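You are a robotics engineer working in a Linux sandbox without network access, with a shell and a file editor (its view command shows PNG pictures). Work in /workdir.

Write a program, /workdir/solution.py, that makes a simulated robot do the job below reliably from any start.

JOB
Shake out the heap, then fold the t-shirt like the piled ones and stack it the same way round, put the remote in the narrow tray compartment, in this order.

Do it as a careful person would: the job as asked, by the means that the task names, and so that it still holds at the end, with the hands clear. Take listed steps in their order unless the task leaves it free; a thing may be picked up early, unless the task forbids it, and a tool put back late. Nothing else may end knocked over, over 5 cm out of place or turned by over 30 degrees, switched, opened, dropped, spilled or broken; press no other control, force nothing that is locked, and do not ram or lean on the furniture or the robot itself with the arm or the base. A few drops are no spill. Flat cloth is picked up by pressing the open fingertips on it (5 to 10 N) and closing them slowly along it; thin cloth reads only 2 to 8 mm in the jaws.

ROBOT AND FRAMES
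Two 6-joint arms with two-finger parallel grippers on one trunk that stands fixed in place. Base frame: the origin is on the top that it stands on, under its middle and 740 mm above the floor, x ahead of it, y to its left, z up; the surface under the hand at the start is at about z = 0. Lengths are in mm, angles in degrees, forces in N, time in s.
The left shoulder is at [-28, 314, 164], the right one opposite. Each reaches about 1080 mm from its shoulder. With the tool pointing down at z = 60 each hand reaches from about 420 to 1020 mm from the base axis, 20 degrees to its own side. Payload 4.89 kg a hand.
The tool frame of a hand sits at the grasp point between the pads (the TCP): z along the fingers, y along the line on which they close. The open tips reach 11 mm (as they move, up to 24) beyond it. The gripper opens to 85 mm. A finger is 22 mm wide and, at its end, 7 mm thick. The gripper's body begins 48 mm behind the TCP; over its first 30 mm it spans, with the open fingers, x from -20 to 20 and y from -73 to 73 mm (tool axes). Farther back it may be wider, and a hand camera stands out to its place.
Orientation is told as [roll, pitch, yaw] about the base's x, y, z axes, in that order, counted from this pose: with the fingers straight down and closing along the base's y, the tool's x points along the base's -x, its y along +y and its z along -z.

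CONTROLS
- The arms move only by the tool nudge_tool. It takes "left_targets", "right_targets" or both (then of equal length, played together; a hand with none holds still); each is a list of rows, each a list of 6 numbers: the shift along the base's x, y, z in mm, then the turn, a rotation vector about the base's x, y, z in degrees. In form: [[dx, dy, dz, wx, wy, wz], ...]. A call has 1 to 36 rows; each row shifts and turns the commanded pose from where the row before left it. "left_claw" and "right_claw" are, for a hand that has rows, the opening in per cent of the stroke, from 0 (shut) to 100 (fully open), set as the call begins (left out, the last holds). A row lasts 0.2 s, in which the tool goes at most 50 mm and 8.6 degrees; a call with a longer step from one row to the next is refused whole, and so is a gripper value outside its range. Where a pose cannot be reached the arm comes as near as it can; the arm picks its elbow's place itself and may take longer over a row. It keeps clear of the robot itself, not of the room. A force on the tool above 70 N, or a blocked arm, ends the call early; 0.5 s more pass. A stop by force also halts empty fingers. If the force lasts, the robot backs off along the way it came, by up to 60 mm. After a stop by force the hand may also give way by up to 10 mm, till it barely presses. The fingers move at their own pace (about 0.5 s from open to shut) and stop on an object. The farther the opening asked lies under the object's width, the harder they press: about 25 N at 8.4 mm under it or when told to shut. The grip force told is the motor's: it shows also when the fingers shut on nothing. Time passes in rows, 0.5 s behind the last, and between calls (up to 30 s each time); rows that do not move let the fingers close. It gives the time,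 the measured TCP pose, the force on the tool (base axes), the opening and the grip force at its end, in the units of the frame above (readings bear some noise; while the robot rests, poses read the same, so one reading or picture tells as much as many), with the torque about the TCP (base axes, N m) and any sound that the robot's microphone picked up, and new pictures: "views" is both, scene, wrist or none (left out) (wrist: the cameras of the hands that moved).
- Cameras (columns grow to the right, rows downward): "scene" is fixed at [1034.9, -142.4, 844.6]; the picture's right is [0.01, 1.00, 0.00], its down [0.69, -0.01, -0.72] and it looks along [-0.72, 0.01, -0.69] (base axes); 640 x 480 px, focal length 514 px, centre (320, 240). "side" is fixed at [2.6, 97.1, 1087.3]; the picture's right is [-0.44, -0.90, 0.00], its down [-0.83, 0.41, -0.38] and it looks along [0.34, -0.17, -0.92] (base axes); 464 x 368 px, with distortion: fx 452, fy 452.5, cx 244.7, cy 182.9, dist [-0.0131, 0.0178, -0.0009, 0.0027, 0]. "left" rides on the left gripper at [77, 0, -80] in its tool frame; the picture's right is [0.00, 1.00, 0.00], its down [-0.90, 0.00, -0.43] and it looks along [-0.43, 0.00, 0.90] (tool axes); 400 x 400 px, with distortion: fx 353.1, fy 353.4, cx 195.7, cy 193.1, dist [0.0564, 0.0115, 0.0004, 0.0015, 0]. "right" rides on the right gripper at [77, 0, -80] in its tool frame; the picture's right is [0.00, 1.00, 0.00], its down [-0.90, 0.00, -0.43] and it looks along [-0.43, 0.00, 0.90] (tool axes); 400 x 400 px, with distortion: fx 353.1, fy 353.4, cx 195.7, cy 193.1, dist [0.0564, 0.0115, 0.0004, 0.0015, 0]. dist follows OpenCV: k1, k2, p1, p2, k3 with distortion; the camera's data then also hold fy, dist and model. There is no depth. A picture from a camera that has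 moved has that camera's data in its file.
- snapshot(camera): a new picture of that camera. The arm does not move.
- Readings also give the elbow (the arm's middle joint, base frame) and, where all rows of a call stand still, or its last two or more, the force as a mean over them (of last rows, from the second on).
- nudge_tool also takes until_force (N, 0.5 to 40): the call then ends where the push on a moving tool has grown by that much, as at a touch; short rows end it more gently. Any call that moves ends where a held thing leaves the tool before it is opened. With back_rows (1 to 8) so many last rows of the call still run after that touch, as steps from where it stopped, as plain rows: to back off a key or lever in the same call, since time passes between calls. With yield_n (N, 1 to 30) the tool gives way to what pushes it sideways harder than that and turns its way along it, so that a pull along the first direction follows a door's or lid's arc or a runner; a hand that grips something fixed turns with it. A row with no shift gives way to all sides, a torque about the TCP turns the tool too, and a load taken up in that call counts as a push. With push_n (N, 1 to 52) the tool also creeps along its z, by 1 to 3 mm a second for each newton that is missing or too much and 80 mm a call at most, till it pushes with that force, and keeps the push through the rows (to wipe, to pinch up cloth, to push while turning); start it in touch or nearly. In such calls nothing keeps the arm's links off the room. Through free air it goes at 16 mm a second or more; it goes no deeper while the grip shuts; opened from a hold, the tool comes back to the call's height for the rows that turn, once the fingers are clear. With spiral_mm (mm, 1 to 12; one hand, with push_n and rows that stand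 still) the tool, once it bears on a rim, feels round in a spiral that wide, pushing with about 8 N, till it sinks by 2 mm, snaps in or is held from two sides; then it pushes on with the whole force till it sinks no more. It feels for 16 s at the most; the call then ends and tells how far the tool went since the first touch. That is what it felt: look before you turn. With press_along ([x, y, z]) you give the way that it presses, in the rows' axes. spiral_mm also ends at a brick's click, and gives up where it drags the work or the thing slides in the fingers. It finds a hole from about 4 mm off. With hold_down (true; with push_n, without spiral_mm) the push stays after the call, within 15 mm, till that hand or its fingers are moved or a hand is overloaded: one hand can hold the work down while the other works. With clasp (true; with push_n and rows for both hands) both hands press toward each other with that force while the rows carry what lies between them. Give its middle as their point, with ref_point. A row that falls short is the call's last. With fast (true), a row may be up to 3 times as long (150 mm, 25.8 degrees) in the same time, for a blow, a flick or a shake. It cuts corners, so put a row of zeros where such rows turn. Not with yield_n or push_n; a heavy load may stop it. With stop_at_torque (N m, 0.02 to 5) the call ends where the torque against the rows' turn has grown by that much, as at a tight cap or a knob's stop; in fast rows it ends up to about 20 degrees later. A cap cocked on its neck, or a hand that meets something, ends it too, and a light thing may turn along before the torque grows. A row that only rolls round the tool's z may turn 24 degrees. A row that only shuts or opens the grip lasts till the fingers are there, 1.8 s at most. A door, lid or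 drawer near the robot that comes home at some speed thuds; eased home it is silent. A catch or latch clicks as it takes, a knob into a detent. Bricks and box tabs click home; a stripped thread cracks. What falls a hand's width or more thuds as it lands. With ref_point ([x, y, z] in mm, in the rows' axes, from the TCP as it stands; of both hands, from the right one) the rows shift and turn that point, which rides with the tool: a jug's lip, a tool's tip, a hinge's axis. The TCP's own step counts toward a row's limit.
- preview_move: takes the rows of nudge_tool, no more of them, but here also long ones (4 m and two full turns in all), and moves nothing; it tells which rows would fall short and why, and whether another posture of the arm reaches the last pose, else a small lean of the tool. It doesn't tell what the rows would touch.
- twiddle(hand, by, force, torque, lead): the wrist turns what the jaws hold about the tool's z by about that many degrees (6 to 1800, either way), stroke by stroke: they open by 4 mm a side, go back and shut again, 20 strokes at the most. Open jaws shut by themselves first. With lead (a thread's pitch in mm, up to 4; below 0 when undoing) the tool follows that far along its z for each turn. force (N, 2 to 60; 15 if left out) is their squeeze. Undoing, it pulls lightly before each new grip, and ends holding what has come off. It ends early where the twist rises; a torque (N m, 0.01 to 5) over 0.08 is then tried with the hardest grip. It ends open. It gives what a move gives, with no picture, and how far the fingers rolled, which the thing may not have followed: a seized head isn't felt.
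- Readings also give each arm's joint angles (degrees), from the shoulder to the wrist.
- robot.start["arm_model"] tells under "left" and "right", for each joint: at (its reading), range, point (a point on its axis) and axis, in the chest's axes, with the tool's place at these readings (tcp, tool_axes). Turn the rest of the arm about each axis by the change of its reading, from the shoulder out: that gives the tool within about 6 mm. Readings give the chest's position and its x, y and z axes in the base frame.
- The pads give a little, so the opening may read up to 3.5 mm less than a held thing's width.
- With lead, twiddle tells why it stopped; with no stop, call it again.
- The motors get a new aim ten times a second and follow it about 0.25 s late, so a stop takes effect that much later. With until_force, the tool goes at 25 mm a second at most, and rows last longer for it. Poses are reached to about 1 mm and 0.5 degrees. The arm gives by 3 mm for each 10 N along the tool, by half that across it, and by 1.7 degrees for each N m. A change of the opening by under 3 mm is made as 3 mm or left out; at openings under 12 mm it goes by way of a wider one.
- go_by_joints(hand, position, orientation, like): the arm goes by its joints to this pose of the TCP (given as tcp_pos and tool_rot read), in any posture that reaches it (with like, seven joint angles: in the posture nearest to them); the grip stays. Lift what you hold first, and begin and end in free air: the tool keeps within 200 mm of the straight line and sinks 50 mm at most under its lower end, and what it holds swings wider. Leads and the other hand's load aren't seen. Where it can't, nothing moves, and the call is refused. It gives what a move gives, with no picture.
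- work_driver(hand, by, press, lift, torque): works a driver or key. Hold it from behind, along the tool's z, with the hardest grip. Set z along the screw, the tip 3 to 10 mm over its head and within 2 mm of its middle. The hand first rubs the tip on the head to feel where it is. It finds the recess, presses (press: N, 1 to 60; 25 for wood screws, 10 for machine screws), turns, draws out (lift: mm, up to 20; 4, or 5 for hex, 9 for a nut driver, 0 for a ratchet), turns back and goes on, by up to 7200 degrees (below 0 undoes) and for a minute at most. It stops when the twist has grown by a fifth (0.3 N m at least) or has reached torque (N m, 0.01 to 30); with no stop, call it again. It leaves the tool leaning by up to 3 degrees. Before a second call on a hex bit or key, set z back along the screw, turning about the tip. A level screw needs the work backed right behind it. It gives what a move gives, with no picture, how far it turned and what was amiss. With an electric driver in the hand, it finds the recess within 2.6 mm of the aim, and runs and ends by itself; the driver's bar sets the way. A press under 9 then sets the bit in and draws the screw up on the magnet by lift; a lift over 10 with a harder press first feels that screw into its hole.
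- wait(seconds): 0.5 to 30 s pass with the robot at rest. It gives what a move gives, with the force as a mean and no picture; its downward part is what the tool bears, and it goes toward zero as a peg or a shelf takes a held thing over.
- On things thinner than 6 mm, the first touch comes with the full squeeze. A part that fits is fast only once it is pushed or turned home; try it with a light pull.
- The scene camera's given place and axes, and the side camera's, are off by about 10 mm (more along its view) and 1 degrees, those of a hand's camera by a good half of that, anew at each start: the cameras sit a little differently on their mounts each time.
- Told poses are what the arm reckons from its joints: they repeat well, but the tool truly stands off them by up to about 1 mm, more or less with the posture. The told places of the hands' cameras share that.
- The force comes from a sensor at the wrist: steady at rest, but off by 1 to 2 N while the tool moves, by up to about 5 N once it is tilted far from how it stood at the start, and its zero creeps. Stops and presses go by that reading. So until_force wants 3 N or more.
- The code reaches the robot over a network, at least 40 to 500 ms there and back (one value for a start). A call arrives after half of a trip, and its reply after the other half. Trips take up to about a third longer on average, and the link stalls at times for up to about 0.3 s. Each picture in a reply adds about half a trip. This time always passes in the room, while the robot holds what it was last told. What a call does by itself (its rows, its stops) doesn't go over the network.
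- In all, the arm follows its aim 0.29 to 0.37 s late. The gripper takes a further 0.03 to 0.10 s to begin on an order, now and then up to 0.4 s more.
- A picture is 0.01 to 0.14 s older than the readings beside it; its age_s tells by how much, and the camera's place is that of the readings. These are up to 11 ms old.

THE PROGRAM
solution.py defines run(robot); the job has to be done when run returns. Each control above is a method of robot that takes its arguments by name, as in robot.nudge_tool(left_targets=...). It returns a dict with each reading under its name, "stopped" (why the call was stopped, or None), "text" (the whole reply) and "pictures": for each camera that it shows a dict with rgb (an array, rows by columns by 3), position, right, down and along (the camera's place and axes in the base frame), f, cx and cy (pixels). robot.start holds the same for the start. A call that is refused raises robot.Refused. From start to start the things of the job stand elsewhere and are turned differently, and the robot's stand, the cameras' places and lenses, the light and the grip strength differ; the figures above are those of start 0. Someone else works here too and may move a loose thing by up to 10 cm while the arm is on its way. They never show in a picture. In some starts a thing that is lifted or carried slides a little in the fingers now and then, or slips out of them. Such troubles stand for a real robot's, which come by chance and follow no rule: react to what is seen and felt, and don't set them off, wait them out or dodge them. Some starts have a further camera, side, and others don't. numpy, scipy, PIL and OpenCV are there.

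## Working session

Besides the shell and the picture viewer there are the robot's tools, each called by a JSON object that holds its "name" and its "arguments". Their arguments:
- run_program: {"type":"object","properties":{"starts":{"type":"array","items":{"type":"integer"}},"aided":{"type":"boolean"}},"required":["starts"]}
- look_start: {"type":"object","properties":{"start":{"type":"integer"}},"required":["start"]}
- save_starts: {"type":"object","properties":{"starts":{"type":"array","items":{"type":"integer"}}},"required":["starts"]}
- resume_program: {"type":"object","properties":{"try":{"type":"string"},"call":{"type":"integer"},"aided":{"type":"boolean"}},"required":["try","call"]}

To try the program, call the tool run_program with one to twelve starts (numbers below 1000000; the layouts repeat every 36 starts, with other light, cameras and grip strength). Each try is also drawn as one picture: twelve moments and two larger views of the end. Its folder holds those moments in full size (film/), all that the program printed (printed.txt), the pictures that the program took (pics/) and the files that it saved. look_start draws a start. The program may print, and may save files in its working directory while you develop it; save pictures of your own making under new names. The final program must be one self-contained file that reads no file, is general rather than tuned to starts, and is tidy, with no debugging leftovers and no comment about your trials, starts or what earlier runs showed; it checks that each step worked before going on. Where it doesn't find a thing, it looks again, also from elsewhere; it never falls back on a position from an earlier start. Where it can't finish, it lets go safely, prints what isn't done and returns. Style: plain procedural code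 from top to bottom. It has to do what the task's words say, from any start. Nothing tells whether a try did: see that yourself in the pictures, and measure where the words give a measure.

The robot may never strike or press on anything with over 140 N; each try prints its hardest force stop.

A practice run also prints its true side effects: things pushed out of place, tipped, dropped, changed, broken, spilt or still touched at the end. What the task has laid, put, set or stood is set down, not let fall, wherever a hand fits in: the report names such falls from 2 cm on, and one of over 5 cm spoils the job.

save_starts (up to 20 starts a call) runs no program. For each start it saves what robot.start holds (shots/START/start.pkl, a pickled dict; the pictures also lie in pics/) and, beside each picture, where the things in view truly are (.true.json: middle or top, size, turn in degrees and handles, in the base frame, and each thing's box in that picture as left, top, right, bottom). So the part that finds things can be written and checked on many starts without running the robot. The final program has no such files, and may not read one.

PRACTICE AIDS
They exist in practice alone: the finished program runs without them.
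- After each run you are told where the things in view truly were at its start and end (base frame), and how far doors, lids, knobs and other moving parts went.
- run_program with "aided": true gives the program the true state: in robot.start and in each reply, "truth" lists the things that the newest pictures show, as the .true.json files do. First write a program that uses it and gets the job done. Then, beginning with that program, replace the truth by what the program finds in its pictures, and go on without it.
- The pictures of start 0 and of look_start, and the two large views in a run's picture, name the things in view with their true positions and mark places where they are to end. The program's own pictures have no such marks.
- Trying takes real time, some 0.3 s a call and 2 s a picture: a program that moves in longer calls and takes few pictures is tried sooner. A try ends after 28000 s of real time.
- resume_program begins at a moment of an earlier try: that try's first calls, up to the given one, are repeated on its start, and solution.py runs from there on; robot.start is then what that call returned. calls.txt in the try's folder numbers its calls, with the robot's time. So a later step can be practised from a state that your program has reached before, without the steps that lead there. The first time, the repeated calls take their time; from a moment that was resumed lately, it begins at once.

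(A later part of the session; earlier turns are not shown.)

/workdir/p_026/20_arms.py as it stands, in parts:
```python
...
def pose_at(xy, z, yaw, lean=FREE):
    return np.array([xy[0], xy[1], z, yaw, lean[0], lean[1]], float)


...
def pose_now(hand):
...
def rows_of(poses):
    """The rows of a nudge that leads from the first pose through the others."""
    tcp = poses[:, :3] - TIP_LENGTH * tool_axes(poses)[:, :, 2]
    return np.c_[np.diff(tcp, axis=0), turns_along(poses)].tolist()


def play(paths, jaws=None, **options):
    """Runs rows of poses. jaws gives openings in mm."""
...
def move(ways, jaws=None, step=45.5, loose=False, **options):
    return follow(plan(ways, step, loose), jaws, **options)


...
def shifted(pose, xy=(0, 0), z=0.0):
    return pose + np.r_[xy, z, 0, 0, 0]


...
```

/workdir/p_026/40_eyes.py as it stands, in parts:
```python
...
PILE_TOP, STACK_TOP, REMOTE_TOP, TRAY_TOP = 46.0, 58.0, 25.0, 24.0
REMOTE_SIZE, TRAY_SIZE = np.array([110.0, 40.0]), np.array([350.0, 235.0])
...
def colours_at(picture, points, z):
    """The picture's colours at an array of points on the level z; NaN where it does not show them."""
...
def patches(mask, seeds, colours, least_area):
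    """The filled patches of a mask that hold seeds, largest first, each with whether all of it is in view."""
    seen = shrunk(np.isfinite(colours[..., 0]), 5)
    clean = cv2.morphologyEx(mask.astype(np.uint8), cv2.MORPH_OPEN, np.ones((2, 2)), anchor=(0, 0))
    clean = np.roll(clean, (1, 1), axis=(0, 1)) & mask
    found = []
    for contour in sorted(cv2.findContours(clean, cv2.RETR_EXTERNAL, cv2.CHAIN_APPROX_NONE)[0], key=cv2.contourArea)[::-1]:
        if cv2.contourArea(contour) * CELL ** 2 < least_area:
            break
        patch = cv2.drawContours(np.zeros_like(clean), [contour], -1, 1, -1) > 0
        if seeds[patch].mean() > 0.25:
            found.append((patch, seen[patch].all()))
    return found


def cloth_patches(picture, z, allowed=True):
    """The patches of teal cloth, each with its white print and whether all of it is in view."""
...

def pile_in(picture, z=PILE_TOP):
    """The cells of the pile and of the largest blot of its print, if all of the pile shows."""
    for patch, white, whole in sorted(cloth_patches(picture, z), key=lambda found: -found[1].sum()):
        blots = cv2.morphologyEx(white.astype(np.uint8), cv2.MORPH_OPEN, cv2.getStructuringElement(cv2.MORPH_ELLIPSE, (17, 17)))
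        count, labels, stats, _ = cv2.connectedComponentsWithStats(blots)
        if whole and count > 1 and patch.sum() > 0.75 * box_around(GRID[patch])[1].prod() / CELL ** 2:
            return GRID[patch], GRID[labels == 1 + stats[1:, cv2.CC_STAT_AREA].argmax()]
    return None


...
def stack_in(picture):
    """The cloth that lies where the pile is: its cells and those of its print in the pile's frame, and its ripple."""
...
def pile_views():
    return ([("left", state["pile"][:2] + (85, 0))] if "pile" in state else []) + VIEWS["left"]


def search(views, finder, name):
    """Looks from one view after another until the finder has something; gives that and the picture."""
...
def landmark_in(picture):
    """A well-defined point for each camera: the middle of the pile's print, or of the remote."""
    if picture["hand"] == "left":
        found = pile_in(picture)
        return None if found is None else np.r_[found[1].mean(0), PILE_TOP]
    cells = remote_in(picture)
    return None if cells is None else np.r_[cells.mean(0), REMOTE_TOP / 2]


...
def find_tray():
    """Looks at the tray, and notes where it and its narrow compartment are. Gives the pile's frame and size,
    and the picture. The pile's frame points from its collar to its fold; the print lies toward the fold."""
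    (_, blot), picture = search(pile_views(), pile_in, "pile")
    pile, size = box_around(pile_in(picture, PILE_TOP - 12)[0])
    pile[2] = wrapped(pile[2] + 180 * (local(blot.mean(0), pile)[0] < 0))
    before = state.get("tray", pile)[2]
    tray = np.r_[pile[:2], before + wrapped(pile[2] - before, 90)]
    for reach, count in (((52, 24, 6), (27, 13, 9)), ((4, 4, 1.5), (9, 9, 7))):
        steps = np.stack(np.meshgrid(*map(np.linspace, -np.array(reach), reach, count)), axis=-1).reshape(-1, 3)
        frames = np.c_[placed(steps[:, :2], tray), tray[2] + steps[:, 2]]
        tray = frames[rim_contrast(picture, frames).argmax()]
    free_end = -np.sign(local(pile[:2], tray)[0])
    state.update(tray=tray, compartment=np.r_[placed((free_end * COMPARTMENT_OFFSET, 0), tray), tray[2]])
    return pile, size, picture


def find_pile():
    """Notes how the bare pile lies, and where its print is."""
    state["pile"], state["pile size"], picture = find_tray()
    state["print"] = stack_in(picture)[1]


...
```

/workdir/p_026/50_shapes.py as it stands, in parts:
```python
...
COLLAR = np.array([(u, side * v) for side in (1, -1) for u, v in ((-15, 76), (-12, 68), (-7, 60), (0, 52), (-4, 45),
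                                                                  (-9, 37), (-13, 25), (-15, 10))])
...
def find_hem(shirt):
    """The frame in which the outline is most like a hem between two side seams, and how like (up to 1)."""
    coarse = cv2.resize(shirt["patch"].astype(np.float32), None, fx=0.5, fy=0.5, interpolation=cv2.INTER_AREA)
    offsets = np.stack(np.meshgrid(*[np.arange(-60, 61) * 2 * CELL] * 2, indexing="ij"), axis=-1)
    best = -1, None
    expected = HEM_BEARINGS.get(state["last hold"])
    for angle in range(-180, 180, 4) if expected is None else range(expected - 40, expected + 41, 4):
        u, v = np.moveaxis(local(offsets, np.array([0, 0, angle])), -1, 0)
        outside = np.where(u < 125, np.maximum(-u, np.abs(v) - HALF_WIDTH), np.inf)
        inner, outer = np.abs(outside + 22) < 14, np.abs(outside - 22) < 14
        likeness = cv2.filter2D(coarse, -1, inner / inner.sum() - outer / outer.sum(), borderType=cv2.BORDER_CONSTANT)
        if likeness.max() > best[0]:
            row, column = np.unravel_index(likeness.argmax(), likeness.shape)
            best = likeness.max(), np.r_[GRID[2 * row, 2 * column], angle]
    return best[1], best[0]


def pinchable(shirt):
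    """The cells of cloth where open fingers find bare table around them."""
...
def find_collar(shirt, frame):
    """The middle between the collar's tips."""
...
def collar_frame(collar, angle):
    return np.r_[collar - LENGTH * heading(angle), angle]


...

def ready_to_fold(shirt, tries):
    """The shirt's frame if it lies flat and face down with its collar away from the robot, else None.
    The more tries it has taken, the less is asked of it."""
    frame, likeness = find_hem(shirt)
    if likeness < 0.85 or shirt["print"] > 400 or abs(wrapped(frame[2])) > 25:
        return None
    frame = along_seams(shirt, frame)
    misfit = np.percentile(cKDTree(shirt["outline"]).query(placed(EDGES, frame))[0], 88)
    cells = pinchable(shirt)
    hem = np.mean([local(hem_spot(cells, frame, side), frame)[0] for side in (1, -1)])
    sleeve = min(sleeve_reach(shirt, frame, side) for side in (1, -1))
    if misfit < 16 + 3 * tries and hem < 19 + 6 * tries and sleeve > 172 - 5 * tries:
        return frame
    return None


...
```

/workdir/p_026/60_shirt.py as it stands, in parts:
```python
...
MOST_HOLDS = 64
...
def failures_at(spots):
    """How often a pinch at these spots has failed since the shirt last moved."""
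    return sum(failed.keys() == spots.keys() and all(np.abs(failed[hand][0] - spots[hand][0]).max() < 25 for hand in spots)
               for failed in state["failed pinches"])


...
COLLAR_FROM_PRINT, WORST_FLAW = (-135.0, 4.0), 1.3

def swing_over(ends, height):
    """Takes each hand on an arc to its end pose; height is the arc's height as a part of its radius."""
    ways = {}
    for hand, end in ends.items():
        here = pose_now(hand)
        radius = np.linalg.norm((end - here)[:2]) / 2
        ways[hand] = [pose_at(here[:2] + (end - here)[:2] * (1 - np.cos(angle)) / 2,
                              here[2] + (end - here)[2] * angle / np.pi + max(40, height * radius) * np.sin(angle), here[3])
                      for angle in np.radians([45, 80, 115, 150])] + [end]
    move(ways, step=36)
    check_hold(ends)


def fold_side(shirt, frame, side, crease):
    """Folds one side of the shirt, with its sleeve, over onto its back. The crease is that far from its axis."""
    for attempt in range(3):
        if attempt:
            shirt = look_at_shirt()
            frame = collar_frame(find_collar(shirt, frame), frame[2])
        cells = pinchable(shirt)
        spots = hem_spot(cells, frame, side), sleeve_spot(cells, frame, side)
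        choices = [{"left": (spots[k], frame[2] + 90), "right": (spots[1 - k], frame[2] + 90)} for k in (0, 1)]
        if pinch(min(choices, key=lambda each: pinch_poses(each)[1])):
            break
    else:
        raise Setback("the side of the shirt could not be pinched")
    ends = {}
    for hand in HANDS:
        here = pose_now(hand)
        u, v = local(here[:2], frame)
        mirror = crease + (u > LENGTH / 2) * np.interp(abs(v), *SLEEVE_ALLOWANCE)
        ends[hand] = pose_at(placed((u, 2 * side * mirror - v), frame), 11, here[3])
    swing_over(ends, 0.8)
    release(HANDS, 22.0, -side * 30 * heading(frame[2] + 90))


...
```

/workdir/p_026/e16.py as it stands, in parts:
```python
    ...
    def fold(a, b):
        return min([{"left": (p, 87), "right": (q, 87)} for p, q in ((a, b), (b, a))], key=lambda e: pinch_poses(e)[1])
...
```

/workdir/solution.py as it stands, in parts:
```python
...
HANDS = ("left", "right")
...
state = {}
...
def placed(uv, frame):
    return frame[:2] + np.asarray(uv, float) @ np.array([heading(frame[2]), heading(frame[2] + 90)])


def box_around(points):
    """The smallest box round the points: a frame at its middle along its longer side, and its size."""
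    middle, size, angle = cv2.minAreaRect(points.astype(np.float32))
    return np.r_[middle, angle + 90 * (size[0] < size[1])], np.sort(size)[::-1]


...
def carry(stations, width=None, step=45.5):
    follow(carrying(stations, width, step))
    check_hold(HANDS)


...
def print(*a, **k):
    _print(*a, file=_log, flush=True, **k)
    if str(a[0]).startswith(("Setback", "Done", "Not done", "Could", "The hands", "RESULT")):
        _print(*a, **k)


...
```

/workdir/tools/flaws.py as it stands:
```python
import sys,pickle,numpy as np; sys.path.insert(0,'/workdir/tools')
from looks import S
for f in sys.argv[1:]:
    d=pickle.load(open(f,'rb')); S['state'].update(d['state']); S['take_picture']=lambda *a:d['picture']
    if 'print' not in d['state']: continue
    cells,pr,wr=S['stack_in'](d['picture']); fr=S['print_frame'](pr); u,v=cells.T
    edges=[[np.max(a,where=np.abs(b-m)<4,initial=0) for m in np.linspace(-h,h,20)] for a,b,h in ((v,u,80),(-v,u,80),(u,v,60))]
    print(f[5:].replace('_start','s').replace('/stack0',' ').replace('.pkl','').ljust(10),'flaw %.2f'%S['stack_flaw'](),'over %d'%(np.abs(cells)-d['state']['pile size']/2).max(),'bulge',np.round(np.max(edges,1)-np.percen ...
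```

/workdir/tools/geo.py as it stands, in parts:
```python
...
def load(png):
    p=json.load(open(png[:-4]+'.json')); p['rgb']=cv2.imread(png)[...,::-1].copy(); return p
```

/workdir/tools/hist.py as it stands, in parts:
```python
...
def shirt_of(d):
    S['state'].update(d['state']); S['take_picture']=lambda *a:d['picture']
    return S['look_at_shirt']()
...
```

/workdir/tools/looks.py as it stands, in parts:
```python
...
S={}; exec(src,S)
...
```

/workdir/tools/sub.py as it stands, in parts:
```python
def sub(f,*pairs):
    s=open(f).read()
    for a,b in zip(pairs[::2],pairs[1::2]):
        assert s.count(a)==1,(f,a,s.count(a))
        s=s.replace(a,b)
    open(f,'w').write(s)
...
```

```bash
cd /workdir; python3 - <<'E'
import sys,re; sys.path.insert(0,'tools')
from sub import sub
sub('p/50_shapes.py',
'''    """The frame in which the outline is most like a hem between two side seams, and how like (up to 1)."""''',
'''    """The frame in which the outline is most like a hem between two side seams, and how like (up to 1).
    Where the last hold tells which way the shirt should lie, other bearings count for less."""''',
'''    for angle in range(-180, 180, 4) if expected is None else range(expected - 40, expected + 41, 4):
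''','''    for angle in range(-178, 180, 4) if expected else range(-180, 180, 4):
''')
sub('p/50_shapes.py',
'''    for angle in range(-178, 180, 4) if expected else range(-180, 180, 4):
''','''    for angle in range(-180, 180, 4):
''',
'''        if likeness.max() > best[0]:
''','''        likeness -= 0.12 * (expected is not None and abs(angle - expected) > 42)
        if likeness.max() > best[0]:
''',
'def ready_to_fold(shirt, tries):','def ready_to_fold(shirt, repeats):',
'The more tries it has taken, the less is asked of it.','The more often it had to be laid down again, the less is asked of it.',
'misfit < 16 + 3 * tries and hem < 19 + 6 * tries and sleeve > 172 - 5 * tries','misfit < 16 + 3 * repeats and hem < 19 + 6 * repeats and sleeve > 172 - 5 * repeats')
for f in ('p/20_arms.py','p/30_hands.py','p/60_shirt.py'):
    s=open(f).read(); s=re.sub(r'\bstarts\b','origins',s); open(f,'w').write(s)
E
./mk.sh final; awk 'length>120{print FILENAME":"FNR": "$0}' p/[1-8]0_*.py; python3 -m pyflakes solution.py; wc solution.py
```

```text
p/20_arms.py:203:             call[hand + "_targets"] = rows_of(np.vstack([path[first - 1] if first else pose_now(hand), path[first:first + 36]]))
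p/40_eyes.py:58:     for contour in sorted(cv2.findContours(clean, cv2.RETR_EXTERNAL, cv2.CHAIN_APPROX_NONE)[0], key=cv2.contourArea)[::-1]:
p/40_eyes.py:97:         blots = cv2.morphologyEx(white.astype(np.uint8), cv2.MORPH_OPEN, cv2.getStructuringElement(cv2.MORPH_ELLIPSE, (17, 17)))
p/40_eyes.py:156:     views = [(570, -80, 30, 70), (570, 0, 40, -150), (570, 0, 40, 150), (570, 80, 30, -70), (410, 80, 10, 10), (400, 0, 10, 0)]
p/40_eyes.py:179:     inside, outside = (np.log(colours_at(picture, np.array([placed(ring * TRAY_SIZE + step * outward, frame) for frame in frames]),
p/50_shapes.py:79:     misfits = [np.minimum(outline.query(places[:, None] + placed(COLLAR, np.r_[0, 0, frame[2] + turn]))[0], 8).mean(axis=1)
p/50_shapes.py:143:                                             for cells in (pinchable(shirt), shirt["cells"]) for spot in (hem_spot, sleeve_spot))
p/60_shirt.py:31:     return sum(failed.keys() == spots.keys() and all(np.abs(failed[hand][0] - spots[hand][0]).max() < 25 for hand in spots)
p/60_shirt.py:53:             rated.append((2 * cost + abs(turn) / 6 - np.linalg.norm(spot - middle) + 0.3 * spot[1] + 50 * failures_at(spots),
p/60_shirt.py:145:                               here[2] + (end - here)[2] * angle / np.pi + max(40, height * radius) * np.sin(angle), here[3])
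p/60_shirt.py:232:         frame = collar_frame(find_collar(shirt, frame), frame[2] + np.degrees(np.arctan(np.diff(left - right)[0] / 320)))
p/60_shirt.py:262:     carry([(middle + 50 * ahead, 126, angle), (middle + 130 * ahead, 226, angle), (middle + 130 * ahead + (0, 30), 310, angle),
p/60_shirt.py:263:            (placed((20, -120), pile), 320, pile[2] + 90), (placed((12 - length / 2, 0), pile), 315, pile[2] + 90)], width + 4)
p/60_shirt.py:321:         if state["flaw"] < np.interp(state["holds"], (0, MOST_HOLDS), (0.88, WORST_FLAW)) or state["holds"] > MOST_HOLDS - 8:
p/80_run.py:15:             move({hand: [pose_at(pose[:2] + shift, z, pose[3]) for z in (max(pose[2], 300), 30)] for hand, pose in poses.items()})
p/80_run.py:19:     play({hand: np.linspace(pose_now(hand), shifted(pose_now(hand), z=60 * (pose_now(hand)[2] < 200)), 3)[1:] for hand in HANDS})
 1336  8105 62682 solution.py
python3.13: No module named pyflakes
```

```bash
cd /workdir; python3 - <<'E'
import sys,re; sys.path.insert(0,'tools')
from sub import sub
sub('p/20_arms.py',
'''            call[hand + "_targets"] = rows_of(np.vstack([path[first - 1] if first else pose_now(hand), path[first:first + 36]]))
''','''            before = path[first - 1] if first else pose_now(hand)
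            call[hand + "_targets"] = rows_of(np.vstack([before, path[first:first + 36]]))
''')
sub('p/40_eyes.py',
'''    found = []
    for contour in sorted(cv2.findContours(clean, cv2.RETR_EXTERNAL, cv2.CHAIN_APPROX_NONE)[0], key=cv2.contourArea)[::-1]:
''','''    contours, _ = cv2.findContours(clean, cv2.RETR_EXTERNAL, cv2.CHAIN_APPROX_NONE)
    found = []
    for contour in sorted(contours, key=cv2.contourArea, reverse=True):
''',
'''    for patch, white, whole in sorted(cloth_patches(picture, z), key=lambda found: -found[1].sum()):
        blots = cv2.morphologyEx(white.astype(np.uint8), cv2.MORPH_OPEN, cv2.getStructuringElement(cv2.MORPH_ELLIPSE, (17, 17)))
''','''    disc = cv2.getStructuringElement(cv2.MORPH_ELLIPSE, (17, 17))
    for patch, white, whole in sorted(cloth_patches(picture, z), key=lambda found: -found[1].sum()):
        blots = cv2.morphologyEx(white.astype(np.uint8), cv2.MORPH_OPEN, disc)
''',
'''    views = [(570, -80, 30, 70), (570, 0, 40, -150), (570, 0, 40, 150), (570, 80, 30, -70), (410, 80, 10, 10), (400, 0, 10, 0)]
''','''    views = [(570, -80, 30, 70), (570, 0, 40, -150), (570, 0, 40, 150), (570, 80, 30, -70),
             (410, 80, 10, 10), (400, 0, 10, 0)]
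''',
'''    inside, outside = (np.log(colours_at(picture, np.array([placed(ring * TRAY_SIZE + step * outward, frame) for frame in frames]),
                                         TRAY_TOP)[..., 0] + 8) for step in (-3, 3))
''','''    rings = (np.array([placed(ring * TRAY_SIZE + step * outward, frame) for frame in frames]) for step in (-3, 3))
    inside, outside = (np.log(colours_at(picture, points, TRAY_TOP)[..., 0] + 8) for points in rings)
''',
'''    """Looks at the tray, and notes where it and its narrow compartment are. Gives the pile's frame and size,
    and the picture. The pile's frame points from its collar to its fold; the print lies toward the fold."""
    (_, blot), picture = search(pile_views(), pile_in, "pile")
    pile, size = box_around(pile_in(picture, PILE_TOP - 12)[0])
''','''    """Looks at the tray, and notes where it and its narrow compartment are. Gives the pile's frame and size.
    The pile's frame points from its collar to its fold; the print lies toward the fold."""
    (cells, blot), picture = search(pile_views(), lambda picture: pile_in(picture, PILE_TOP - 12), "pile")
    pile, size = box_around(cells)
''',
'return pile, size, picture','return pile, size',
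'''    state["pile"], state["pile size"], picture = find_tray()
    state["print"] = stack_in(picture)[1]
''','''    state["pile"], state["pile size"] = find_tray()
    (_, state["print"], _), _ = search(pile_views(), stack_in, "pile")
''',
'def pile_in(picture, z=PILE_TOP):','def pile_in(picture, z):',
'found = pile_in(picture)\n','found = pile_in(picture, PILE_TOP)\n')
sub('p/50_shapes.py',
'''    misfits = [np.minimum(outline.query(places[:, None] + placed(COLLAR, np.r_[0, 0, frame[2] + turn]))[0], 8).mean(axis=1)
               for turn in (-8, -4, 0, 4, 8)]
''','''    collars = [placed(COLLAR, np.r_[0, 0, frame[2] + turn]) for turn in (-8, -4, 0, 4, 8)]
    misfits = [np.minimum(outline.query(places[:, None] + collar)[0], 8).mean(axis=1) for collar in collars]
''',
'''for cells in (pinchable(shirt), shirt["cells"]) for spot in (hem_spot, sleeve_spot))''',
'''for cells in (pinchable(shirt), shirt["cells"])
                                            for spot in (hem_spot, sleeve_spot))''')
sub('p/60_shirt.py',
'''    return sum(failed.keys() == spots.keys() and all(np.abs(failed[hand][0] - spots[hand][0]).max() < 25 for hand in spots)
               for failed in state["failed pinches"])
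''','''    return sum(all(np.abs(failed[hand][0] - spots[hand][0]).max() < 25 for hand in spots)
               for failed in state["failed pinches"] if failed.keys() == spots.keys())
''',
'''            rated.append((2 * cost + abs(turn) / 6 - np.linalg.norm(spot - middle) + 0.3 * spot[1] + 50 * failures_at(spots),
                          spots, poses))
''','''            worth = np.linalg.norm(spot - middle) - 0.3 * spot[1] - 50 * failures_at(spots)
            rated.append((2 * cost + abs(turn) / 6 - worth, spots, poses))
''',
'''def swing_over(ends, height):
    """Takes each hand on an arc to its end pose; height is the arc's height as a part of its radius."""
''','''def swing_over(ends):
    """Takes each hand on a flat arc to its end pose."""
''',
'''        radius = np.linalg.norm((end - here)[:2]) / 2
''','''        height = max(40, 0.4 * np.linalg.norm((end - here)[:2]))
''','max(40, height * radius) * np.sin','height * np.sin',
'''    swing_over(ends, 0.8)
    release''','''    swing_over(ends)
    release''','''    swing_over(ends, 0.8)
    rest''','''    swing_over(ends)
    rest''',
'''        frame = collar_frame(find_collar(shirt, frame), frame[2] + np.degrees(np.arctan(np.diff(left - right)[0] / 320)))
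''','''        turn = np.degrees(np.arctan(np.diff(left - right)[0] / 320))
        frame = collar_frame(find_collar(shirt, frame), frame[2] + turn)
''',
'''    carry([(middle + 50 * ahead, 126, angle), (middle + 130 * ahead, 226, angle), (middle + 130 * ahead + (0, 30), 310, angle),
           (placed((20, -120), pile), 320, pile[2] + 90), (placed((12 - length / 2, 0), pile), 315, pile[2] + 90)], width + 4)
''','''    carry([(middle + 50 * ahead, 126, angle), (middle + 130 * ahead, 226, angle),
           (middle + 130 * ahead + (0, 30), 310, angle), (placed((20, -120), pile), 320, pile[2] + 90),
           (placed((12 - length / 2, 0), pile), 315, pile[2] + 90)], width + 4)
''',
'''        if state["flaw"] < np.interp(state["holds"], (0, MOST_HOLDS), (0.88, WORST_FLAW)) or state["holds"] > MOST_HOLDS - 8:
''','''        allowed = np.interp(state["holds"], (0, MOST_HOLDS), (0.88, WORST_FLAW))
        if state["flaw"] < allowed or state["holds"] > MOST_HOLDS - 8:
''')
sub('p/80_run.py',
'''            move({hand: [pose_at(pose[:2] + shift, z, pose[3]) for z in (max(pose[2], 300), 30)] for hand, pose in poses.items()})
    except Setback as setback:
''','''            move({hand: [pose_at(pose[:2] + shift, z, pose[3]) for z in (max(pose[2], 300), 30)]
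                  for hand, pose in poses.items()})
    except (Setback, state["robot"].Refused) as setback:
''',
'''    play({hand: np.linspace(pose_now(hand), shifted(pose_now(hand), z=60 * (pose_now(hand)[2] < 200)), 3)[1:] for hand in HANDS})
''','''    play({hand: np.array([shifted(pose_now(hand), z=rise * (pose_now(hand)[2] < 200)) for rise in (30, 60)])
          for hand in HANDS})
''')
E
./mk.sh final; awk 'length>120{print FILENAME":"FNR": "$0}' p/[1-8]0_*.py; python3 - <<'E'
import ast,re
src=open('/workdir/solution.py').read(); t=ast.parse(src)
names=[n.name for n in t.body if isinstance(n,(ast.FunctionDef,ast.ClassDef))]+[x.id for n in t.body if isinstance(n,ast.Assign) for tg in n.targets for x in ast.walk(tg) if isinstance(x,ast.Name)]
print('unused',[n for n in names if len(re.findall(r'\b'+n+r'\b',src))<2])
for f in t.body:
    if isinstance(f,ast.FunctionDef):
        st={n.id for n in ast.walk(f) if isinstance(n,ast.Name) and isinstance(n.ctx,ast.Store)}|{a.arg for a in f.args.args}
        ld={n.id for n in ast.walk(f) if isinstance(n,ast.Name) and isinstance(n.ctx,ast.Load)}
        if st-ld-{'_'}: print(f.name,st-ld-{'_'})
print(re.findall(r'.*(?:truth|open\(|pickle|trial|start\b).*',src))
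E
cat tools/mock.py | head -70
```

```text
unused ['run']
['    state.update({"robot": robot, "reading": robot.start, "shut": dict.fromkeys(HANDS, False), "holds": 0,']
"""Mock run: kinematic robot + pictures composed from saved views."""
import sys,os,time; sys.path.insert(0,'/workdir/tools')
import dry, geo, numpy as np, cv2
from scipy.spatial.transform import Rotation
G=dry.G
def sample(p,P):
    uv=np.nan_to_num(geo.project(p,P),nan=-9).astype(np.float32)
    return cv2.remap(p['rgb'],uv[...,0],uv[...,1],cv2.INTER_LINEAR)
R='/workdir/runs/'
TR=geo.load(R+'003_start0/pics/001_left.png'); RE=geo.load(R+'012_start0/pics/103_right.png')
class Mock(dry.Robot):
    def __init__(s,start,states):
        s.states=[__import__('pickle').load(open(R+f,'rb'))['picture'] for f in states]; s.k=0; s.rem=np.array([0.,0,0]); s.mount={'left':np.array([3,-4,2,.4,-.3,.5]),'right':np.array([-4,3,-3,-.5,.4,.3])}; s.grip=None
        super().__init__(start,lim=20)
    def render(s,h):
        _,_,p,Rt=G['arm_chain'](h,s.q[h])
        ax=Rt@np.array([[0,1,0],[-0.9026,0,-0.4305],[-0.4305,0,0.9026]]).T; pos=p+Rt@[77,0,-80]
        pic=dict(position=pos,right=ax[:,0],down=ax[:,1],along=ax[:,2],f=353.,fy=353.,cx=200.,cy=200.,dist=np.zeros(5))
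        m=s.mount[h]; pos=pos+ax@m[:3]; ax=ax@Rotation.from_rotvec(m[3:],degrees=True).as_matrix()
        c,r=np.meshgrid(np.arange(400),np.arange(400)); d=np.dstack([(c-200)/353,(r-200)/353,np.ones((400,400))])@ax.T
        at=lambda z: pos+d*((z-pos[2])/d[...,2:])
        im=np.zeros((400,400,3),np.uint8)+np.uint8([175,148,118]); im[at(0)[...,0]>550]=60
        P=at(24); t=sample(TR,P); k=(abs(P[...,0]-339)<190)&(abs(P[...,1]-265)<135); im[k]=t[k]
        teal=lambda t:(t[...,1].astype(float)-t[...,0])/(t[...,1].astype(float)+t[...,0]+20)>.1
        def fill(k):
            cs=cv2.findContours(k.astype(np.uint8),0,1)[0]
            return cv2.drawContours(np.zeros((400,400),np.uint8),[max(cs,key=cv2.contourArea)],-1,1,-1)>0 if cs else k
        t=sample(TR,at(46)); k=fill(teal(t)); im[k]=t[k]
        P=at(12.5); P0=P.copy(); a=np.radians(-s.rem[2]); c0=np.array([447,-530.])
        P0[...,:2]=(P[...,:2]-c0-s.rem[:2])@np.array([[np.cos(a),np.sin(a)],[-np.sin(a),np.cos(a)]])+c0
        t=sample(RE,P0); k=fill(t[...,2]<.45*t[...,0]); im[k]=t[k]
        if s.k<len(s.states):
            P=at(4); t=sample(s.states[s.k],P); k=fill(teal(t)&(P[...,1]<120)&(t[...,2]<1.3*t[...,1])); im[k]=t[k]
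        pic['rgb']=im; return pic
    def nudge_tool(s,**a):
        r=super().nudge_tool(**a); p=np.array(r['right_tcp_pos'])
        if a.get('right_claw')==0 and np.linalg.norm(p[:2]-[447,-530]-s.rem[:2])<15 and p[2]<45: s.grip=(p,r['right_tool_rot'][2],s.rem.copy())
        elif a.get('right_claw'): s.grip=None
        if s.grip: r['right_opening']=39.; s.rem=s.grip[2]+np.r_[(p-s.grip[0])[:2],r['right_tool_rot'][2]-s.grip[1]]
        r['pictures']={h:s.render(h) for h in('left','right') if a.get('views') and a.get(h+'_targets')}
        return r
if __name__=='__main__':
    os.makedirs('/tmp/mock',exist_ok=True); os.chdir('/tmp/mock')
    M={}; exec(compile(open('/workdir/solution.py').read(),'solution','exec'),M)
    r=Mock(int(sys.argv[1]),['013_start%s.pkl'%f for f in sys.argv[2:] or ['0/look01','0/look03','0/look05','2/look06','2/look06','2/look07','2/look08','2/look09']])
    inner=M['release']
    def rel(*a,**k): inner(*a,**k); r.k+=1
    M['release']=rel
    M['run'](r)
```

```bash
cd /workdir; sed "s/^    M\['run'\](r)/    f=M['stack_flaw']; M['stack_flaw']=lambda: (print('flaw',f()),0.5)[1]\n    M['run'](r)/" tools/mock.py > tools/mock2.py; python3 tools/mock2.py 0 2/look06 2/look06 2/look07 2/look08 2/look09 2>&1 | tail -8; python3 tools/flaws.py runs/026_start8[0-4]/stack*.pkl; python3 - <<'E'
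import sys,pickle,numpy as np; sys.path.insert(0,'/workdir/tools')
from looks import S
from hist import shirt_of
for r,k in (('026_start81',9),('025_start79',18),('025_start79',20),('023_start68',5),('026_start81',17)):
    d=pickle.load(open('/workdir/runs/%s/look%02d.pkl'%(r,k),'rb')); sh=shirt_of(d)
    S['pose_now']=lambda h:S['PARKED'][h].copy() if h=='left' else np.array([451,-165,458,0,25,0.])
    S['state']['failed pinches']=[]; S['in_reach']=lambda p:True
    h=S['choose_hold'](sh); print(r,k,S['find_hem'](sh),h and (h[1],np.round(h[0]['left'][0]),np.round(h[0]['right'][0])))
E
```

```text
  !! call 68 {'left table': (17, array([ 190., -107.,   23.]))}
  !! call 69 {'left table': (17, array([ 190., -107.,   23.]))}
flaw 1.5229021291823226
Done.
026s80 1   flaw 0.90 over 18 bulge [8. 2. 0.] print [12. -4. -5.] neck v 7 ripple 1.72
026s81 1   flaw 0.61 over 8 bulge [4. 8. 4.] print [  8. -13.   2.] neck v -17 ripple 1.62
026s83 1   flaw 0.91 over 13 bulge [13.  3.  6.] print [-0.  1.  3.] neck v -5 ripple 1.20
026s84 1   flaw 0.85 over 7 bulge [5. 5. 4.] print [25. -4. -3.] neck v 3 ripple 2.59
026_start81 9 (array([ 208., -148.,    0.]), np.float32(0.88)) ('hem', array([218.,  -6.]), array([ 223., -289.]))
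025_start79 18 (array([ 196., -128.,    0.]), np.float32(0.8777331)) ('hem', array([203.,   2.]), array([ 202., -271.]))
025_start79 20 (array([ 168., -140.,   12.]), np.float32(0.84941816)) ('corners', array([470., -34.]), array([ 196., -269.]))
023_start68 5 (array([320.,  -4., -80.]), np.float32(0.86379546)) ('sleeves', array([ 525., -226.]), array([ 202., -357.]))
026_start81 17 (array([332.,  16., -76.]), np.float32(1.0)) ('hem', array([475.,  36.]), array([200., -27.]))
```

{"name": "run_program", "arguments": {"starts": [94,95,98,100,101,102,106,107,76,85,88,97]}}

```text
start 94: the program ran to its end; ended at 993 s after 393 calls; force stops 0; side effects: none; picture: runs/027_start94/film.png
truly, at the start (base frame, mm): teal t-shirt middle [355.0, -209.0, 32.0], its own corners (two of the hem, then the upper outer ends) [[345.0, -252.0, 1.0], [326.0, -203.0, 2.0], [343.0, -96.0, 1.0], [409.0, -247.0, 1.0]], the middle of its top edge [357.0, -174.0, 43.0], 19% lying open; remote middle [476.0, -479.0, 13.0], turned 75.0 degrees; narrow tray compartment top [477.0, 232.0, 4.0], turned 92.0 degrees; folded t-shirt middle [307.0, 230.0, 35.0], turned 92.0 degrees; show tray middle [342.0, 229.0, 12.0], turned 92.0 degrees; folded t-shirt middle [298.0, 227.0, 14.0], turned 91.0 degrees
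truly, at the end (base frame, mm): teal t-shirt middle [322.0, 230.0, 62.0], its own corners (two of the hem, then the upper outer ends) [[270.0, 171.0, 48.0], [268.0, 259.0, 49.0], [248.0, 296.0, 47.0], [266.0, 175.0, 48.0]], the middle of its top edge [195.0, 221.0, 48.0], 27% lying open; remote middle [477.0, 235.0, 17.0], turned 92.0 degrees; narrow tray compartment top [477.0, 232.0, 4.0], turned 92.0 degrees; folded t-shirt middle [307.0, 230.0, 35.0], turned 92.0 degrees; show tray middle [342.0, 229.0, 12.0], turned 92.0 degrees; folded t-shirt middle [298.0, 227.0, 14.0], turned 91.0 degrees
Done.

start 95: the program ran to its end; ended at 466 s after 187 calls; force stops 0; side effects: none; picture: runs/027_start95/film.png
truly, at the start (base frame, mm): teal t-shirt middle [355.0, -209.0, 32.0], its own corners (two of the hem, then the upper outer ends) [[345.0, -252.0, 1.0], [326.0, -203.0, 2.0], [343.0, -96.0, 1.0], [409.0, -247.0, 1.0]], the middle of its top edge [357.0, -174.0, 43.0], 19% lying open; remote middle [426.0, -475.0, 13.0], turned 57.0 degrees; narrow tray compartment top [457.0, 220.0, 4.0], turned 73.0 degrees
truly, at the end (base frame, mm): teal t-shirt middle [309.0, 260.0, 65.0], its own corners (two of the hem, then the upper outer ends) [[225.0, 223.0, 50.0], [265.0, 339.0, 49.0], [250.0, 244.0, 72.0], [225.0, 225.0, 55.0]], the middle of its top edge [196.0, 290.0, 47.0], 27% lying open; remote middle [457.0, 220.0, 17.0], turned 72.0 degrees; narrow tray compartment top [457.0, 220.0, 4.0], turned 73.0 degrees; folded t-shirt middle [296.0, 272.0, 35.0], turned 74.0 degrees; show tray middle [328.0, 260.0, 12.0], turned 73.0 degrees; folded t-shirt middle [289.0, 274.0, 14.0], turned 72.0 degrees
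Done.

start 98: the program ran to its end; ended at 395 s after 156 calls; force stops 0; side effects: none; picture: runs/027_start98/film.png
truly, at the start (base frame, mm): teal t-shirt middle [351.0, -204.0, 32.0], its own corners (two of the hem, then the upper outer ends) [[436.0, -189.0, 2.0], [359.0, -208.0, 1.0], [303.0, -106.0, 1.0], [408.0, -278.0, 1.0]], the middle of its top edge [261.0, -177.0, 2.0], 20% lying open; remote middle [469.0, -538.0, 13.0], turned 121.0 degrees; narrow tray compartment top [466.0, 241.0, 4.0], turned 84.0 degrees; folded t-shirt middle [298.0, 261.0, 35.0], turned 85.0 degrees
truly, at the end (base frame, mm): teal t-shirt middle [319.0, 261.0, 62.0], its own corners (two of the hem, then the upper outer ends) [[241.0, 190.0, 48.0], [266.0, 325.0, 50.0], [256.0, 328.0, 47.0], [307.0, 287.0, 51.0]], the middle of its top edge [191.0, 261.0, 47.0], 29% lying open; remote middle [467.0, 240.0, 17.0], turned 84.0 degrees; narrow tray compartment top [466.0, 241.0, 4.0], turned 84.0 degrees; folded t-shirt middle [298.0, 261.0, 35.0], turned 85.0 degrees; show tray middle [332.0, 254.0, 12.0], turned 84.0 degrees; folded t-shirt middle [291.0, 264.0, 14.0], turned 83.0 degrees
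Done.

start 100: the program ran to its end; ended at 1009 s after 422 calls; force stops 0; side effects: none; picture: runs/027_start100/film.png
truly, at the start (base frame, mm): teal t-shirt middle [353.0, -186.0, 32.0], its own corners (two of the hem, then the upper outer ends) [[268.0, -201.0, 2.0], [345.0, -182.0, 1.0], [401.0, -284.0, 1.0], [296.0, -112.0, 1.0]], the middle of its top edge [443.0, -213.0, 2.0], 20% lying open; remote middle [406.0, -526.0, 13.0], turned 79.0 degrees; narrow tray compartment top [447.0, 177.0, 4.0], turned 68.0 degrees; folded t-shirt middle [291.0, 243.0, 35.0], turned 69.0 degrees; show tray middle [322.0, 228.0, 12.0], turned 68.0 degrees; folded t-shirt middle [284.0, 242.0, 14.0], turned 67.0 degrees
truly, at the end (base frame, mm): teal t-shirt middle [301.0, 243.0, 63.0], its own corners (two of the hem, then the upper outer ends) [[261.0, 237.0, 47.0], [275.0, 318.0, 50.0], [269.0, 330.0, 47.0], [240.0, 236.0, 46.0]], the middle of its top edge [189.0, 290.0, 46.0], 27% lying open; remote middle [448.0, 176.0, 17.0], turned 68.0 degrees; narrow tray compartment top [447.0, 178.0, 4.0], turned 68.0 degrees; folded t-shirt middle [291.0, 243.0, 35.0], turned 69.0 degrees; folded t-shirt middle [284.0, 242.0, 14.0], turned 67.0 degrees; show tray middle [322.0, 228.0, 12.0], turned 68.0 degrees
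Done.

start 101: the program ran to its end; ended at 389 s after 173 calls; force stops 0; side effects: none; picture: runs/027_start101/film.png
truly, at the start (base frame, mm): teal t-shirt middle [351.0, -204.0, 32.0], its own corners (two of the hem, then the upper outer ends) [[436.0, -189.0, 2.0], [359.0, -209.0, 1.0], [303.0, -106.0, 1.0], [408.0, -278.0, 1.0]], the middle of its top edge [261.0, -177.0, 2.0], 20% lying open; remote middle [484.0, -449.0, 13.0], turned 89.0 degrees; narrow tray compartment top [483.0, 209.0, 4.0], turned 91.0 degrees; folded t-shirt middle [314.0, 209.0, 35.0], turned 92.0 degrees; folded t-shirt middle [305.0, 207.0, 14.0], turned 90.0 degrees; show tray middle [348.0, 207.0, 12.0], turned 91.0 degrees
truly, at the end (base frame, mm): teal t-shirt middle [331.0, 211.0, 63.0], its own corners (two of the hem, then the upper outer ends) [[256.0, 169.0, 47.0], [265.0, 257.0, 53.0], [262.0, 242.0, 60.0], [298.0, 241.0, 56.0]], the middle of its top edge [204.0, 215.0, 48.0], 26% lying open; remote middle [484.0, 208.0, 17.0], turned 90.0 degrees; narrow tray compartment top [483.0, 209.0, 4.0], turned 91.0 degrees; folded t-shirt middle [314.0, 209.0, 35.0], turned 92.0 degrees; show tray middle [348.0, 207.0, 12.0], turned 91.0 degrees; folded t-shirt middle [305.0, 207.0, 14.0], turned 90.0 degrees
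Done.

start 102: the program ran to its end; ended at 382 s after 170 calls; force stops 0; side effects: none; picture: runs/027_start102/film.png
truly, at the start (base frame, mm): teal t-shirt middle [355.0, -209.0, 32.0], its own corners (two of the hem, then the upper outer ends) [[345.0, -252.0, 1.0], [326.0, -203.0, 2.0], [343.0, -96.0, 1.0], [409.0, -247.0, 1.0]], the middle of its top edge [357.0, -174.0, 43.0], 19% lying open; remote middle [411.0, -520.0, 13.0], turned 109.0 degrees; narrow tray compartment top [473.0, 236.0, 4.0], turned 99.0 degrees; folded t-shirt middle [306.0, 213.0, 35.0], turned 99.0 degrees; show tray middle [340.0, 216.0, 12.0], turned 99.0 degrees; folded t-shirt middle [296.0, 204.0, 14.0], turned 98.0 degrees
truly, at the end (base frame, mm): teal t-shirt middle [316.0, 210.0, 61.0], its own corners (two of the hem, then the upper outer ends) [[274.0, 135.0, 49.0], [239.0, 244.0, 55.0], [254.0, 205.0, 49.0], [265.0, 129.0, 47.0]], the middle of its top edge [191.0, 187.0, 43.0], 30% lying open; remote middle [477.0, 234.0, 17.0], turned 98.0 degrees; narrow tray compartment top [474.0, 236.0, 4.0], turned 99.0 degrees; folded t-shirt middle [306.0, 213.0, 35.0], turned 99.0 degrees; show tray middle [341.0, 216.0, 12.0], turned 99.0 degrees; folded t-shirt middle [297.0, 204.0, 14.0], turned 98.0 degrees
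Done.

start 106: the program ran to its end; ended at 469 s after 180 calls; force stops 0; side effects: none; picture: runs/027_start106/film.png
truly, at the start (base frame, mm): teal t-shirt middle [351.0, -204.0, 32.0], its own corners (two of the hem, then the upper outer ends) [[436.0, -189.0, 2.0], [359.0, -209.0, 1.0], [303.0, -106.0, 1.0], [408.0, -278.0, 1.0]], the middle of its top edge [261.0, -177.0, 2.0], 20% lying open; remote middle [399.0, -544.0, 13.0], turned 120.0 degrees; narrow tray compartment top [463.0, 223.0, 4.0], turned 77.0 degrees
truly, at the end (base frame, mm): teal t-shirt middle [315.0, 258.0, 60.0], its own corners (two of the hem, then the upper outer ends) [[217.0, 215.0, 53.0], [249.0, 345.0, 50.0], [252.0, 241.0, 60.0], [296.0, 288.0, 50.0]], the middle of its top edge [197.0, 264.0, 47.0], 30% lying open; remote middle [464.0, 222.0, 17.0], turned 77.0 degrees; narrow tray compartment top [463.0, 223.0, 4.0], turned 77.0 degrees; folded t-shirt middle [299.0, 264.0, 35.0], turned 78.0 degrees; show tray middle [331.0, 254.0, 12.0], turned 77.0 degrees; folded t-shirt middle [292.0, 268.0, 14.0], turned 76.0 degrees
Setback in putting the remote in the tray: a move fell short: stopped in row 6 (right hand): the held thing left the tool; the commanded pose is now the measured one
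Setback in putting the remote in the tray: a move fell short: stopped in row 5 (right hand): the held thing left the tool; the commanded pose is now the measured one
Done.

start 107: the program ran to its end; ended at 1673 s after 634 calls; force stops 0; side effects: none; picture: runs/027_start107/film.png
truly, at the start (base frame, mm): teal t-shirt middle [353.0, -186.0, 32.0], its own corners (two of the hem, then the upper outer ends) [[268.0, -201.0, 2.0], [345.0, -182.0, 1.0], [401.0, -284.0, 1.0], [296.0, -112.0, 1.0]], the middle of its top edge [443.0, -213.0, 2.0], 20% lying open; remote middle [489.0, -539.0, 13.0], turned 100.0 degrees; narrow tray compartment top [486.0, 279.0, 4.0], turned 86.0 degrees; shop rag middle [717.0, -972.0, 221.0], its own corners [[606.0, -858.0, 221.0], [601.0, -1076.0, 221.0], [821.0, -1082.0, 221.0], [826.0, -864.0, 221.0]], 100% lying open
truly, at the end (base frame, mm): teal t-shirt middle [335.0, 302.0, 64.0], its own corners (two of the hem, then the upper outer ends) [[274.0, 273.0, 49.0], [275.0, 365.0, 47.0], [276.0, 389.0, 55.0], [289.0, 318.0, 61.0]], the middle of its top edge [212.0, 312.0, 47.0], 28% lying open; remote middle [488.0, 279.0, 17.0], turned 86.0 degrees; narrow tray compartment top [486.0, 279.0, 4.0], turned 86.0 degrees; folded t-shirt middle [318.0, 295.0, 35.0], turned 86.0 degrees; show tray middle [352.0, 290.0, 12.0], turned 86.0 degrees; folded t-shirt middle [310.0, 297.0, 14.0], turned 85.0 degrees
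Setback in putting the remote in the tray: a move fell short: stopped in row 16 (right hand): the held thing left the tool; the commanded pose is now the measured one
Done.

start 76: the program ran to its end; ended at 488 s after 216 calls; force stops 0; side effects: none; picture: runs/027_start76/film.png
truly, at the start (base frame, mm): teal t-shirt middle [355.0, -209.0, 32.0], its own corners (two of the hem, then the upper outer ends) [[345.0, -252.0, 1.0], [326.0, -203.0, 2.0], [343.0, -96.0, 1.0], [409.0, -247.0, 1.0]], the middle of its top edge [357.0, -174.0, 43.0], 19% lying open; remote middle [498.0, -492.0, 13.0], turned 104.0 degrees; narrow tray compartment top [470.0, 275.0, 4.0], turned 93.0 degrees; shop rag middle [717.0, -972.0, 221.0], its own corners [[606.0, -858.0, 221.0], [601.0, -1076.0, 221.0], [821.0, -1082.0, 221.0], [826.0, -864.0, 221.0]], 100% lying open
truly, at the end (base frame, mm): teal t-shirt middle [316.0, 269.0, 62.0], its own corners (two of the hem, then the upper outer ends) [[252.0, 194.0, 48.0], [244.0, 341.0, 51.0], [265.0, 237.0, 60.0], [277.0, 282.0, 54.0]], the middle of its top edge [197.0, 262.0, 47.0], 28% lying open; remote middle [472.0, 274.0, 17.0], turned 93.0 degrees; narrow tray compartment top [470.0, 275.0, 4.0], turned 93.0 degrees; folded t-shirt middle [301.0, 269.0, 35.0], turned 93.0 degrees; show tray middle [336.0, 268.0, 12.0], turned 93.0 degrees; folded t-shirt middle [291.0, 265.0, 14.0], turned 92.0 degrees
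Done.

start 85: the program ran to its end; ended at 420 s after 182 calls; force stops 0; side effects: none; picture: runs/027_start85/film.png
truly, at the start (base frame, mm): teal t-shirt middle [355.0, -209.0, 32.0], its own corners (two of the hem, then the upper outer ends) [[345.0, -252.0, 1.0], [326.0, -203.0, 2.0], [343.0, -96.0, 1.0], [409.0, -247.0, 1.0]], the middle of its top edge [357.0, -174.0, 43.0], 19% lying open; remote middle [508.0, -502.0, 13.0], turned 94.0 degrees; narrow tray compartment top [480.0, 231.0, 4.0], turned 97.0 degrees; folded t-shirt middle [312.0, 213.0, 35.0], turned 98.0 degrees; show tray middle [346.0, 215.0, 12.0], turned 97.0 degrees
truly, at the end (base frame, mm): teal t-shirt middle [334.0, 214.0, 61.0], its own corners (two of the hem, then the upper outer ends) [[290.0, 144.0, 49.0], [273.0, 240.0, 57.0], [280.0, 207.0, 47.0], [284.0, 130.0, 49.0]], the middle of its top edge [204.0, 186.0, 48.0], 31% lying open; remote middle [484.0, 231.0, 17.0], turned 97.0 degrees; narrow tray compartment top [481.0, 231.0, 4.0], turned 97.0 degrees; folded t-shirt middle [312.0, 213.0, 35.0], turned 98.0 degrees; show tray middle [347.0, 215.0, 12.0], turned 97.0 degrees; folded t-shirt middle [303.0, 205.0, 14.0], turned 96.0 degrees
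Done.

start 88: the program ran to its end; ended at 1484 s after 583 calls; force stops 0; side effects: none; picture: runs/027_start88/film.png
truly, at the start (base frame, mm): teal t-shirt middle [351.0, -204.0, 32.0], its own corners (two of the hem, then the upper outer ends) [[436.0, -189.0, 2.0], [359.0, -209.0, 1.0], [303.0, -106.0, 1.0], [408.0, -278.0, 1.0]], the middle of its top edge [261.0, -177.0, 2.0], 20% lying open; remote middle [449.0, -501.0, 13.0], turned 95.0 degrees; narrow tray compartment top [469.0, 220.0, 4.0], turned 79.0 degrees; show tray middle [337.0, 245.0, 12.0], turned 79.0 degrees; folded t-shirt middle [304.0, 255.0, 35.0], turned 80.0 degrees; folded t-shirt middle [296.0, 260.0, 14.0], turned 78.0 degrees
truly, at the end (base frame, mm): teal t-shirt middle [323.0, 253.0, 63.0], its own corners (two of the hem, then the upper outer ends) [[246.0, 238.0, 48.0], [275.0, 305.0, 49.0], [273.0, 297.0, 65.0], [247.0, 226.0, 50.0]], the middle of its top edge [202.0, 279.0, 48.0], 27% lying open; remote middle [471.0, 219.0, 17.0], turned 79.0 degrees; narrow tray compartment top [469.0, 220.0, 4.0], turned 79.0 degrees; folded t-shirt middle [304.0, 255.0, 35.0], turned 80.0 degrees; show tray middle [337.0, 246.0, 12.0], turned 79.0 degrees; folded t-shirt middle [297.0, 260.0, 14.0], turned 78.0 degrees
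Done.

start 97: the program ran to its end; ended at 474 s after 198 calls; force stops 0; side effects: none; picture: runs/027_start97/film.png
truly, at the start (base frame, mm): teal t-shirt middle [349.0, -181.0, 32.0], its own corners (two of the hem, then the upper outer ends) [[359.0, -138.0, 1.0], [378.0, -187.0, 2.0], [361.0, -294.0, 1.0], [295.0, -143.0, 1.0]], the middle of its top edge [347.0, -216.0, 43.0], 19% lying open; remote middle [459.0, -483.0, 13.0], turned 54.0 degrees; narrow tray compartment top [454.0, 228.0, 4.0], turned 79.0 degrees; shop rag middle [717.0, -972.0, 221.0], its own corners [[606.0, -858.0, 221.0], [601.0, -1076.0, 221.0], [821.0, -1082.0, 221.0], [826.0, -864.0, 221.0]], 100% lying open
truly, at the end (base frame, mm): teal t-shirt middle [301.0, 265.0, 63.0], its own corners (two of the hem, then the upper outer ends) [[224.0, 211.0, 47.0], [247.0, 329.0, 48.0], [253.0, 344.0, 57.0], [238.0, 270.0, 51.0]], the middle of its top edge [177.0, 291.0, 46.0], 29% lying open; remote middle [454.0, 229.0, 17.0], turned 79.0 degrees; narrow tray compartment top [454.0, 228.0, 4.0], turned 79.0 degrees; folded t-shirt middle [289.0, 262.0, 35.0], turned 80.0 degrees; show tray middle [322.0, 253.0, 12.0], turned 79.0 degrees; folded t-shirt middle [282.0, 268.0, 14.0], turned 78.0 degrees
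Done.
```

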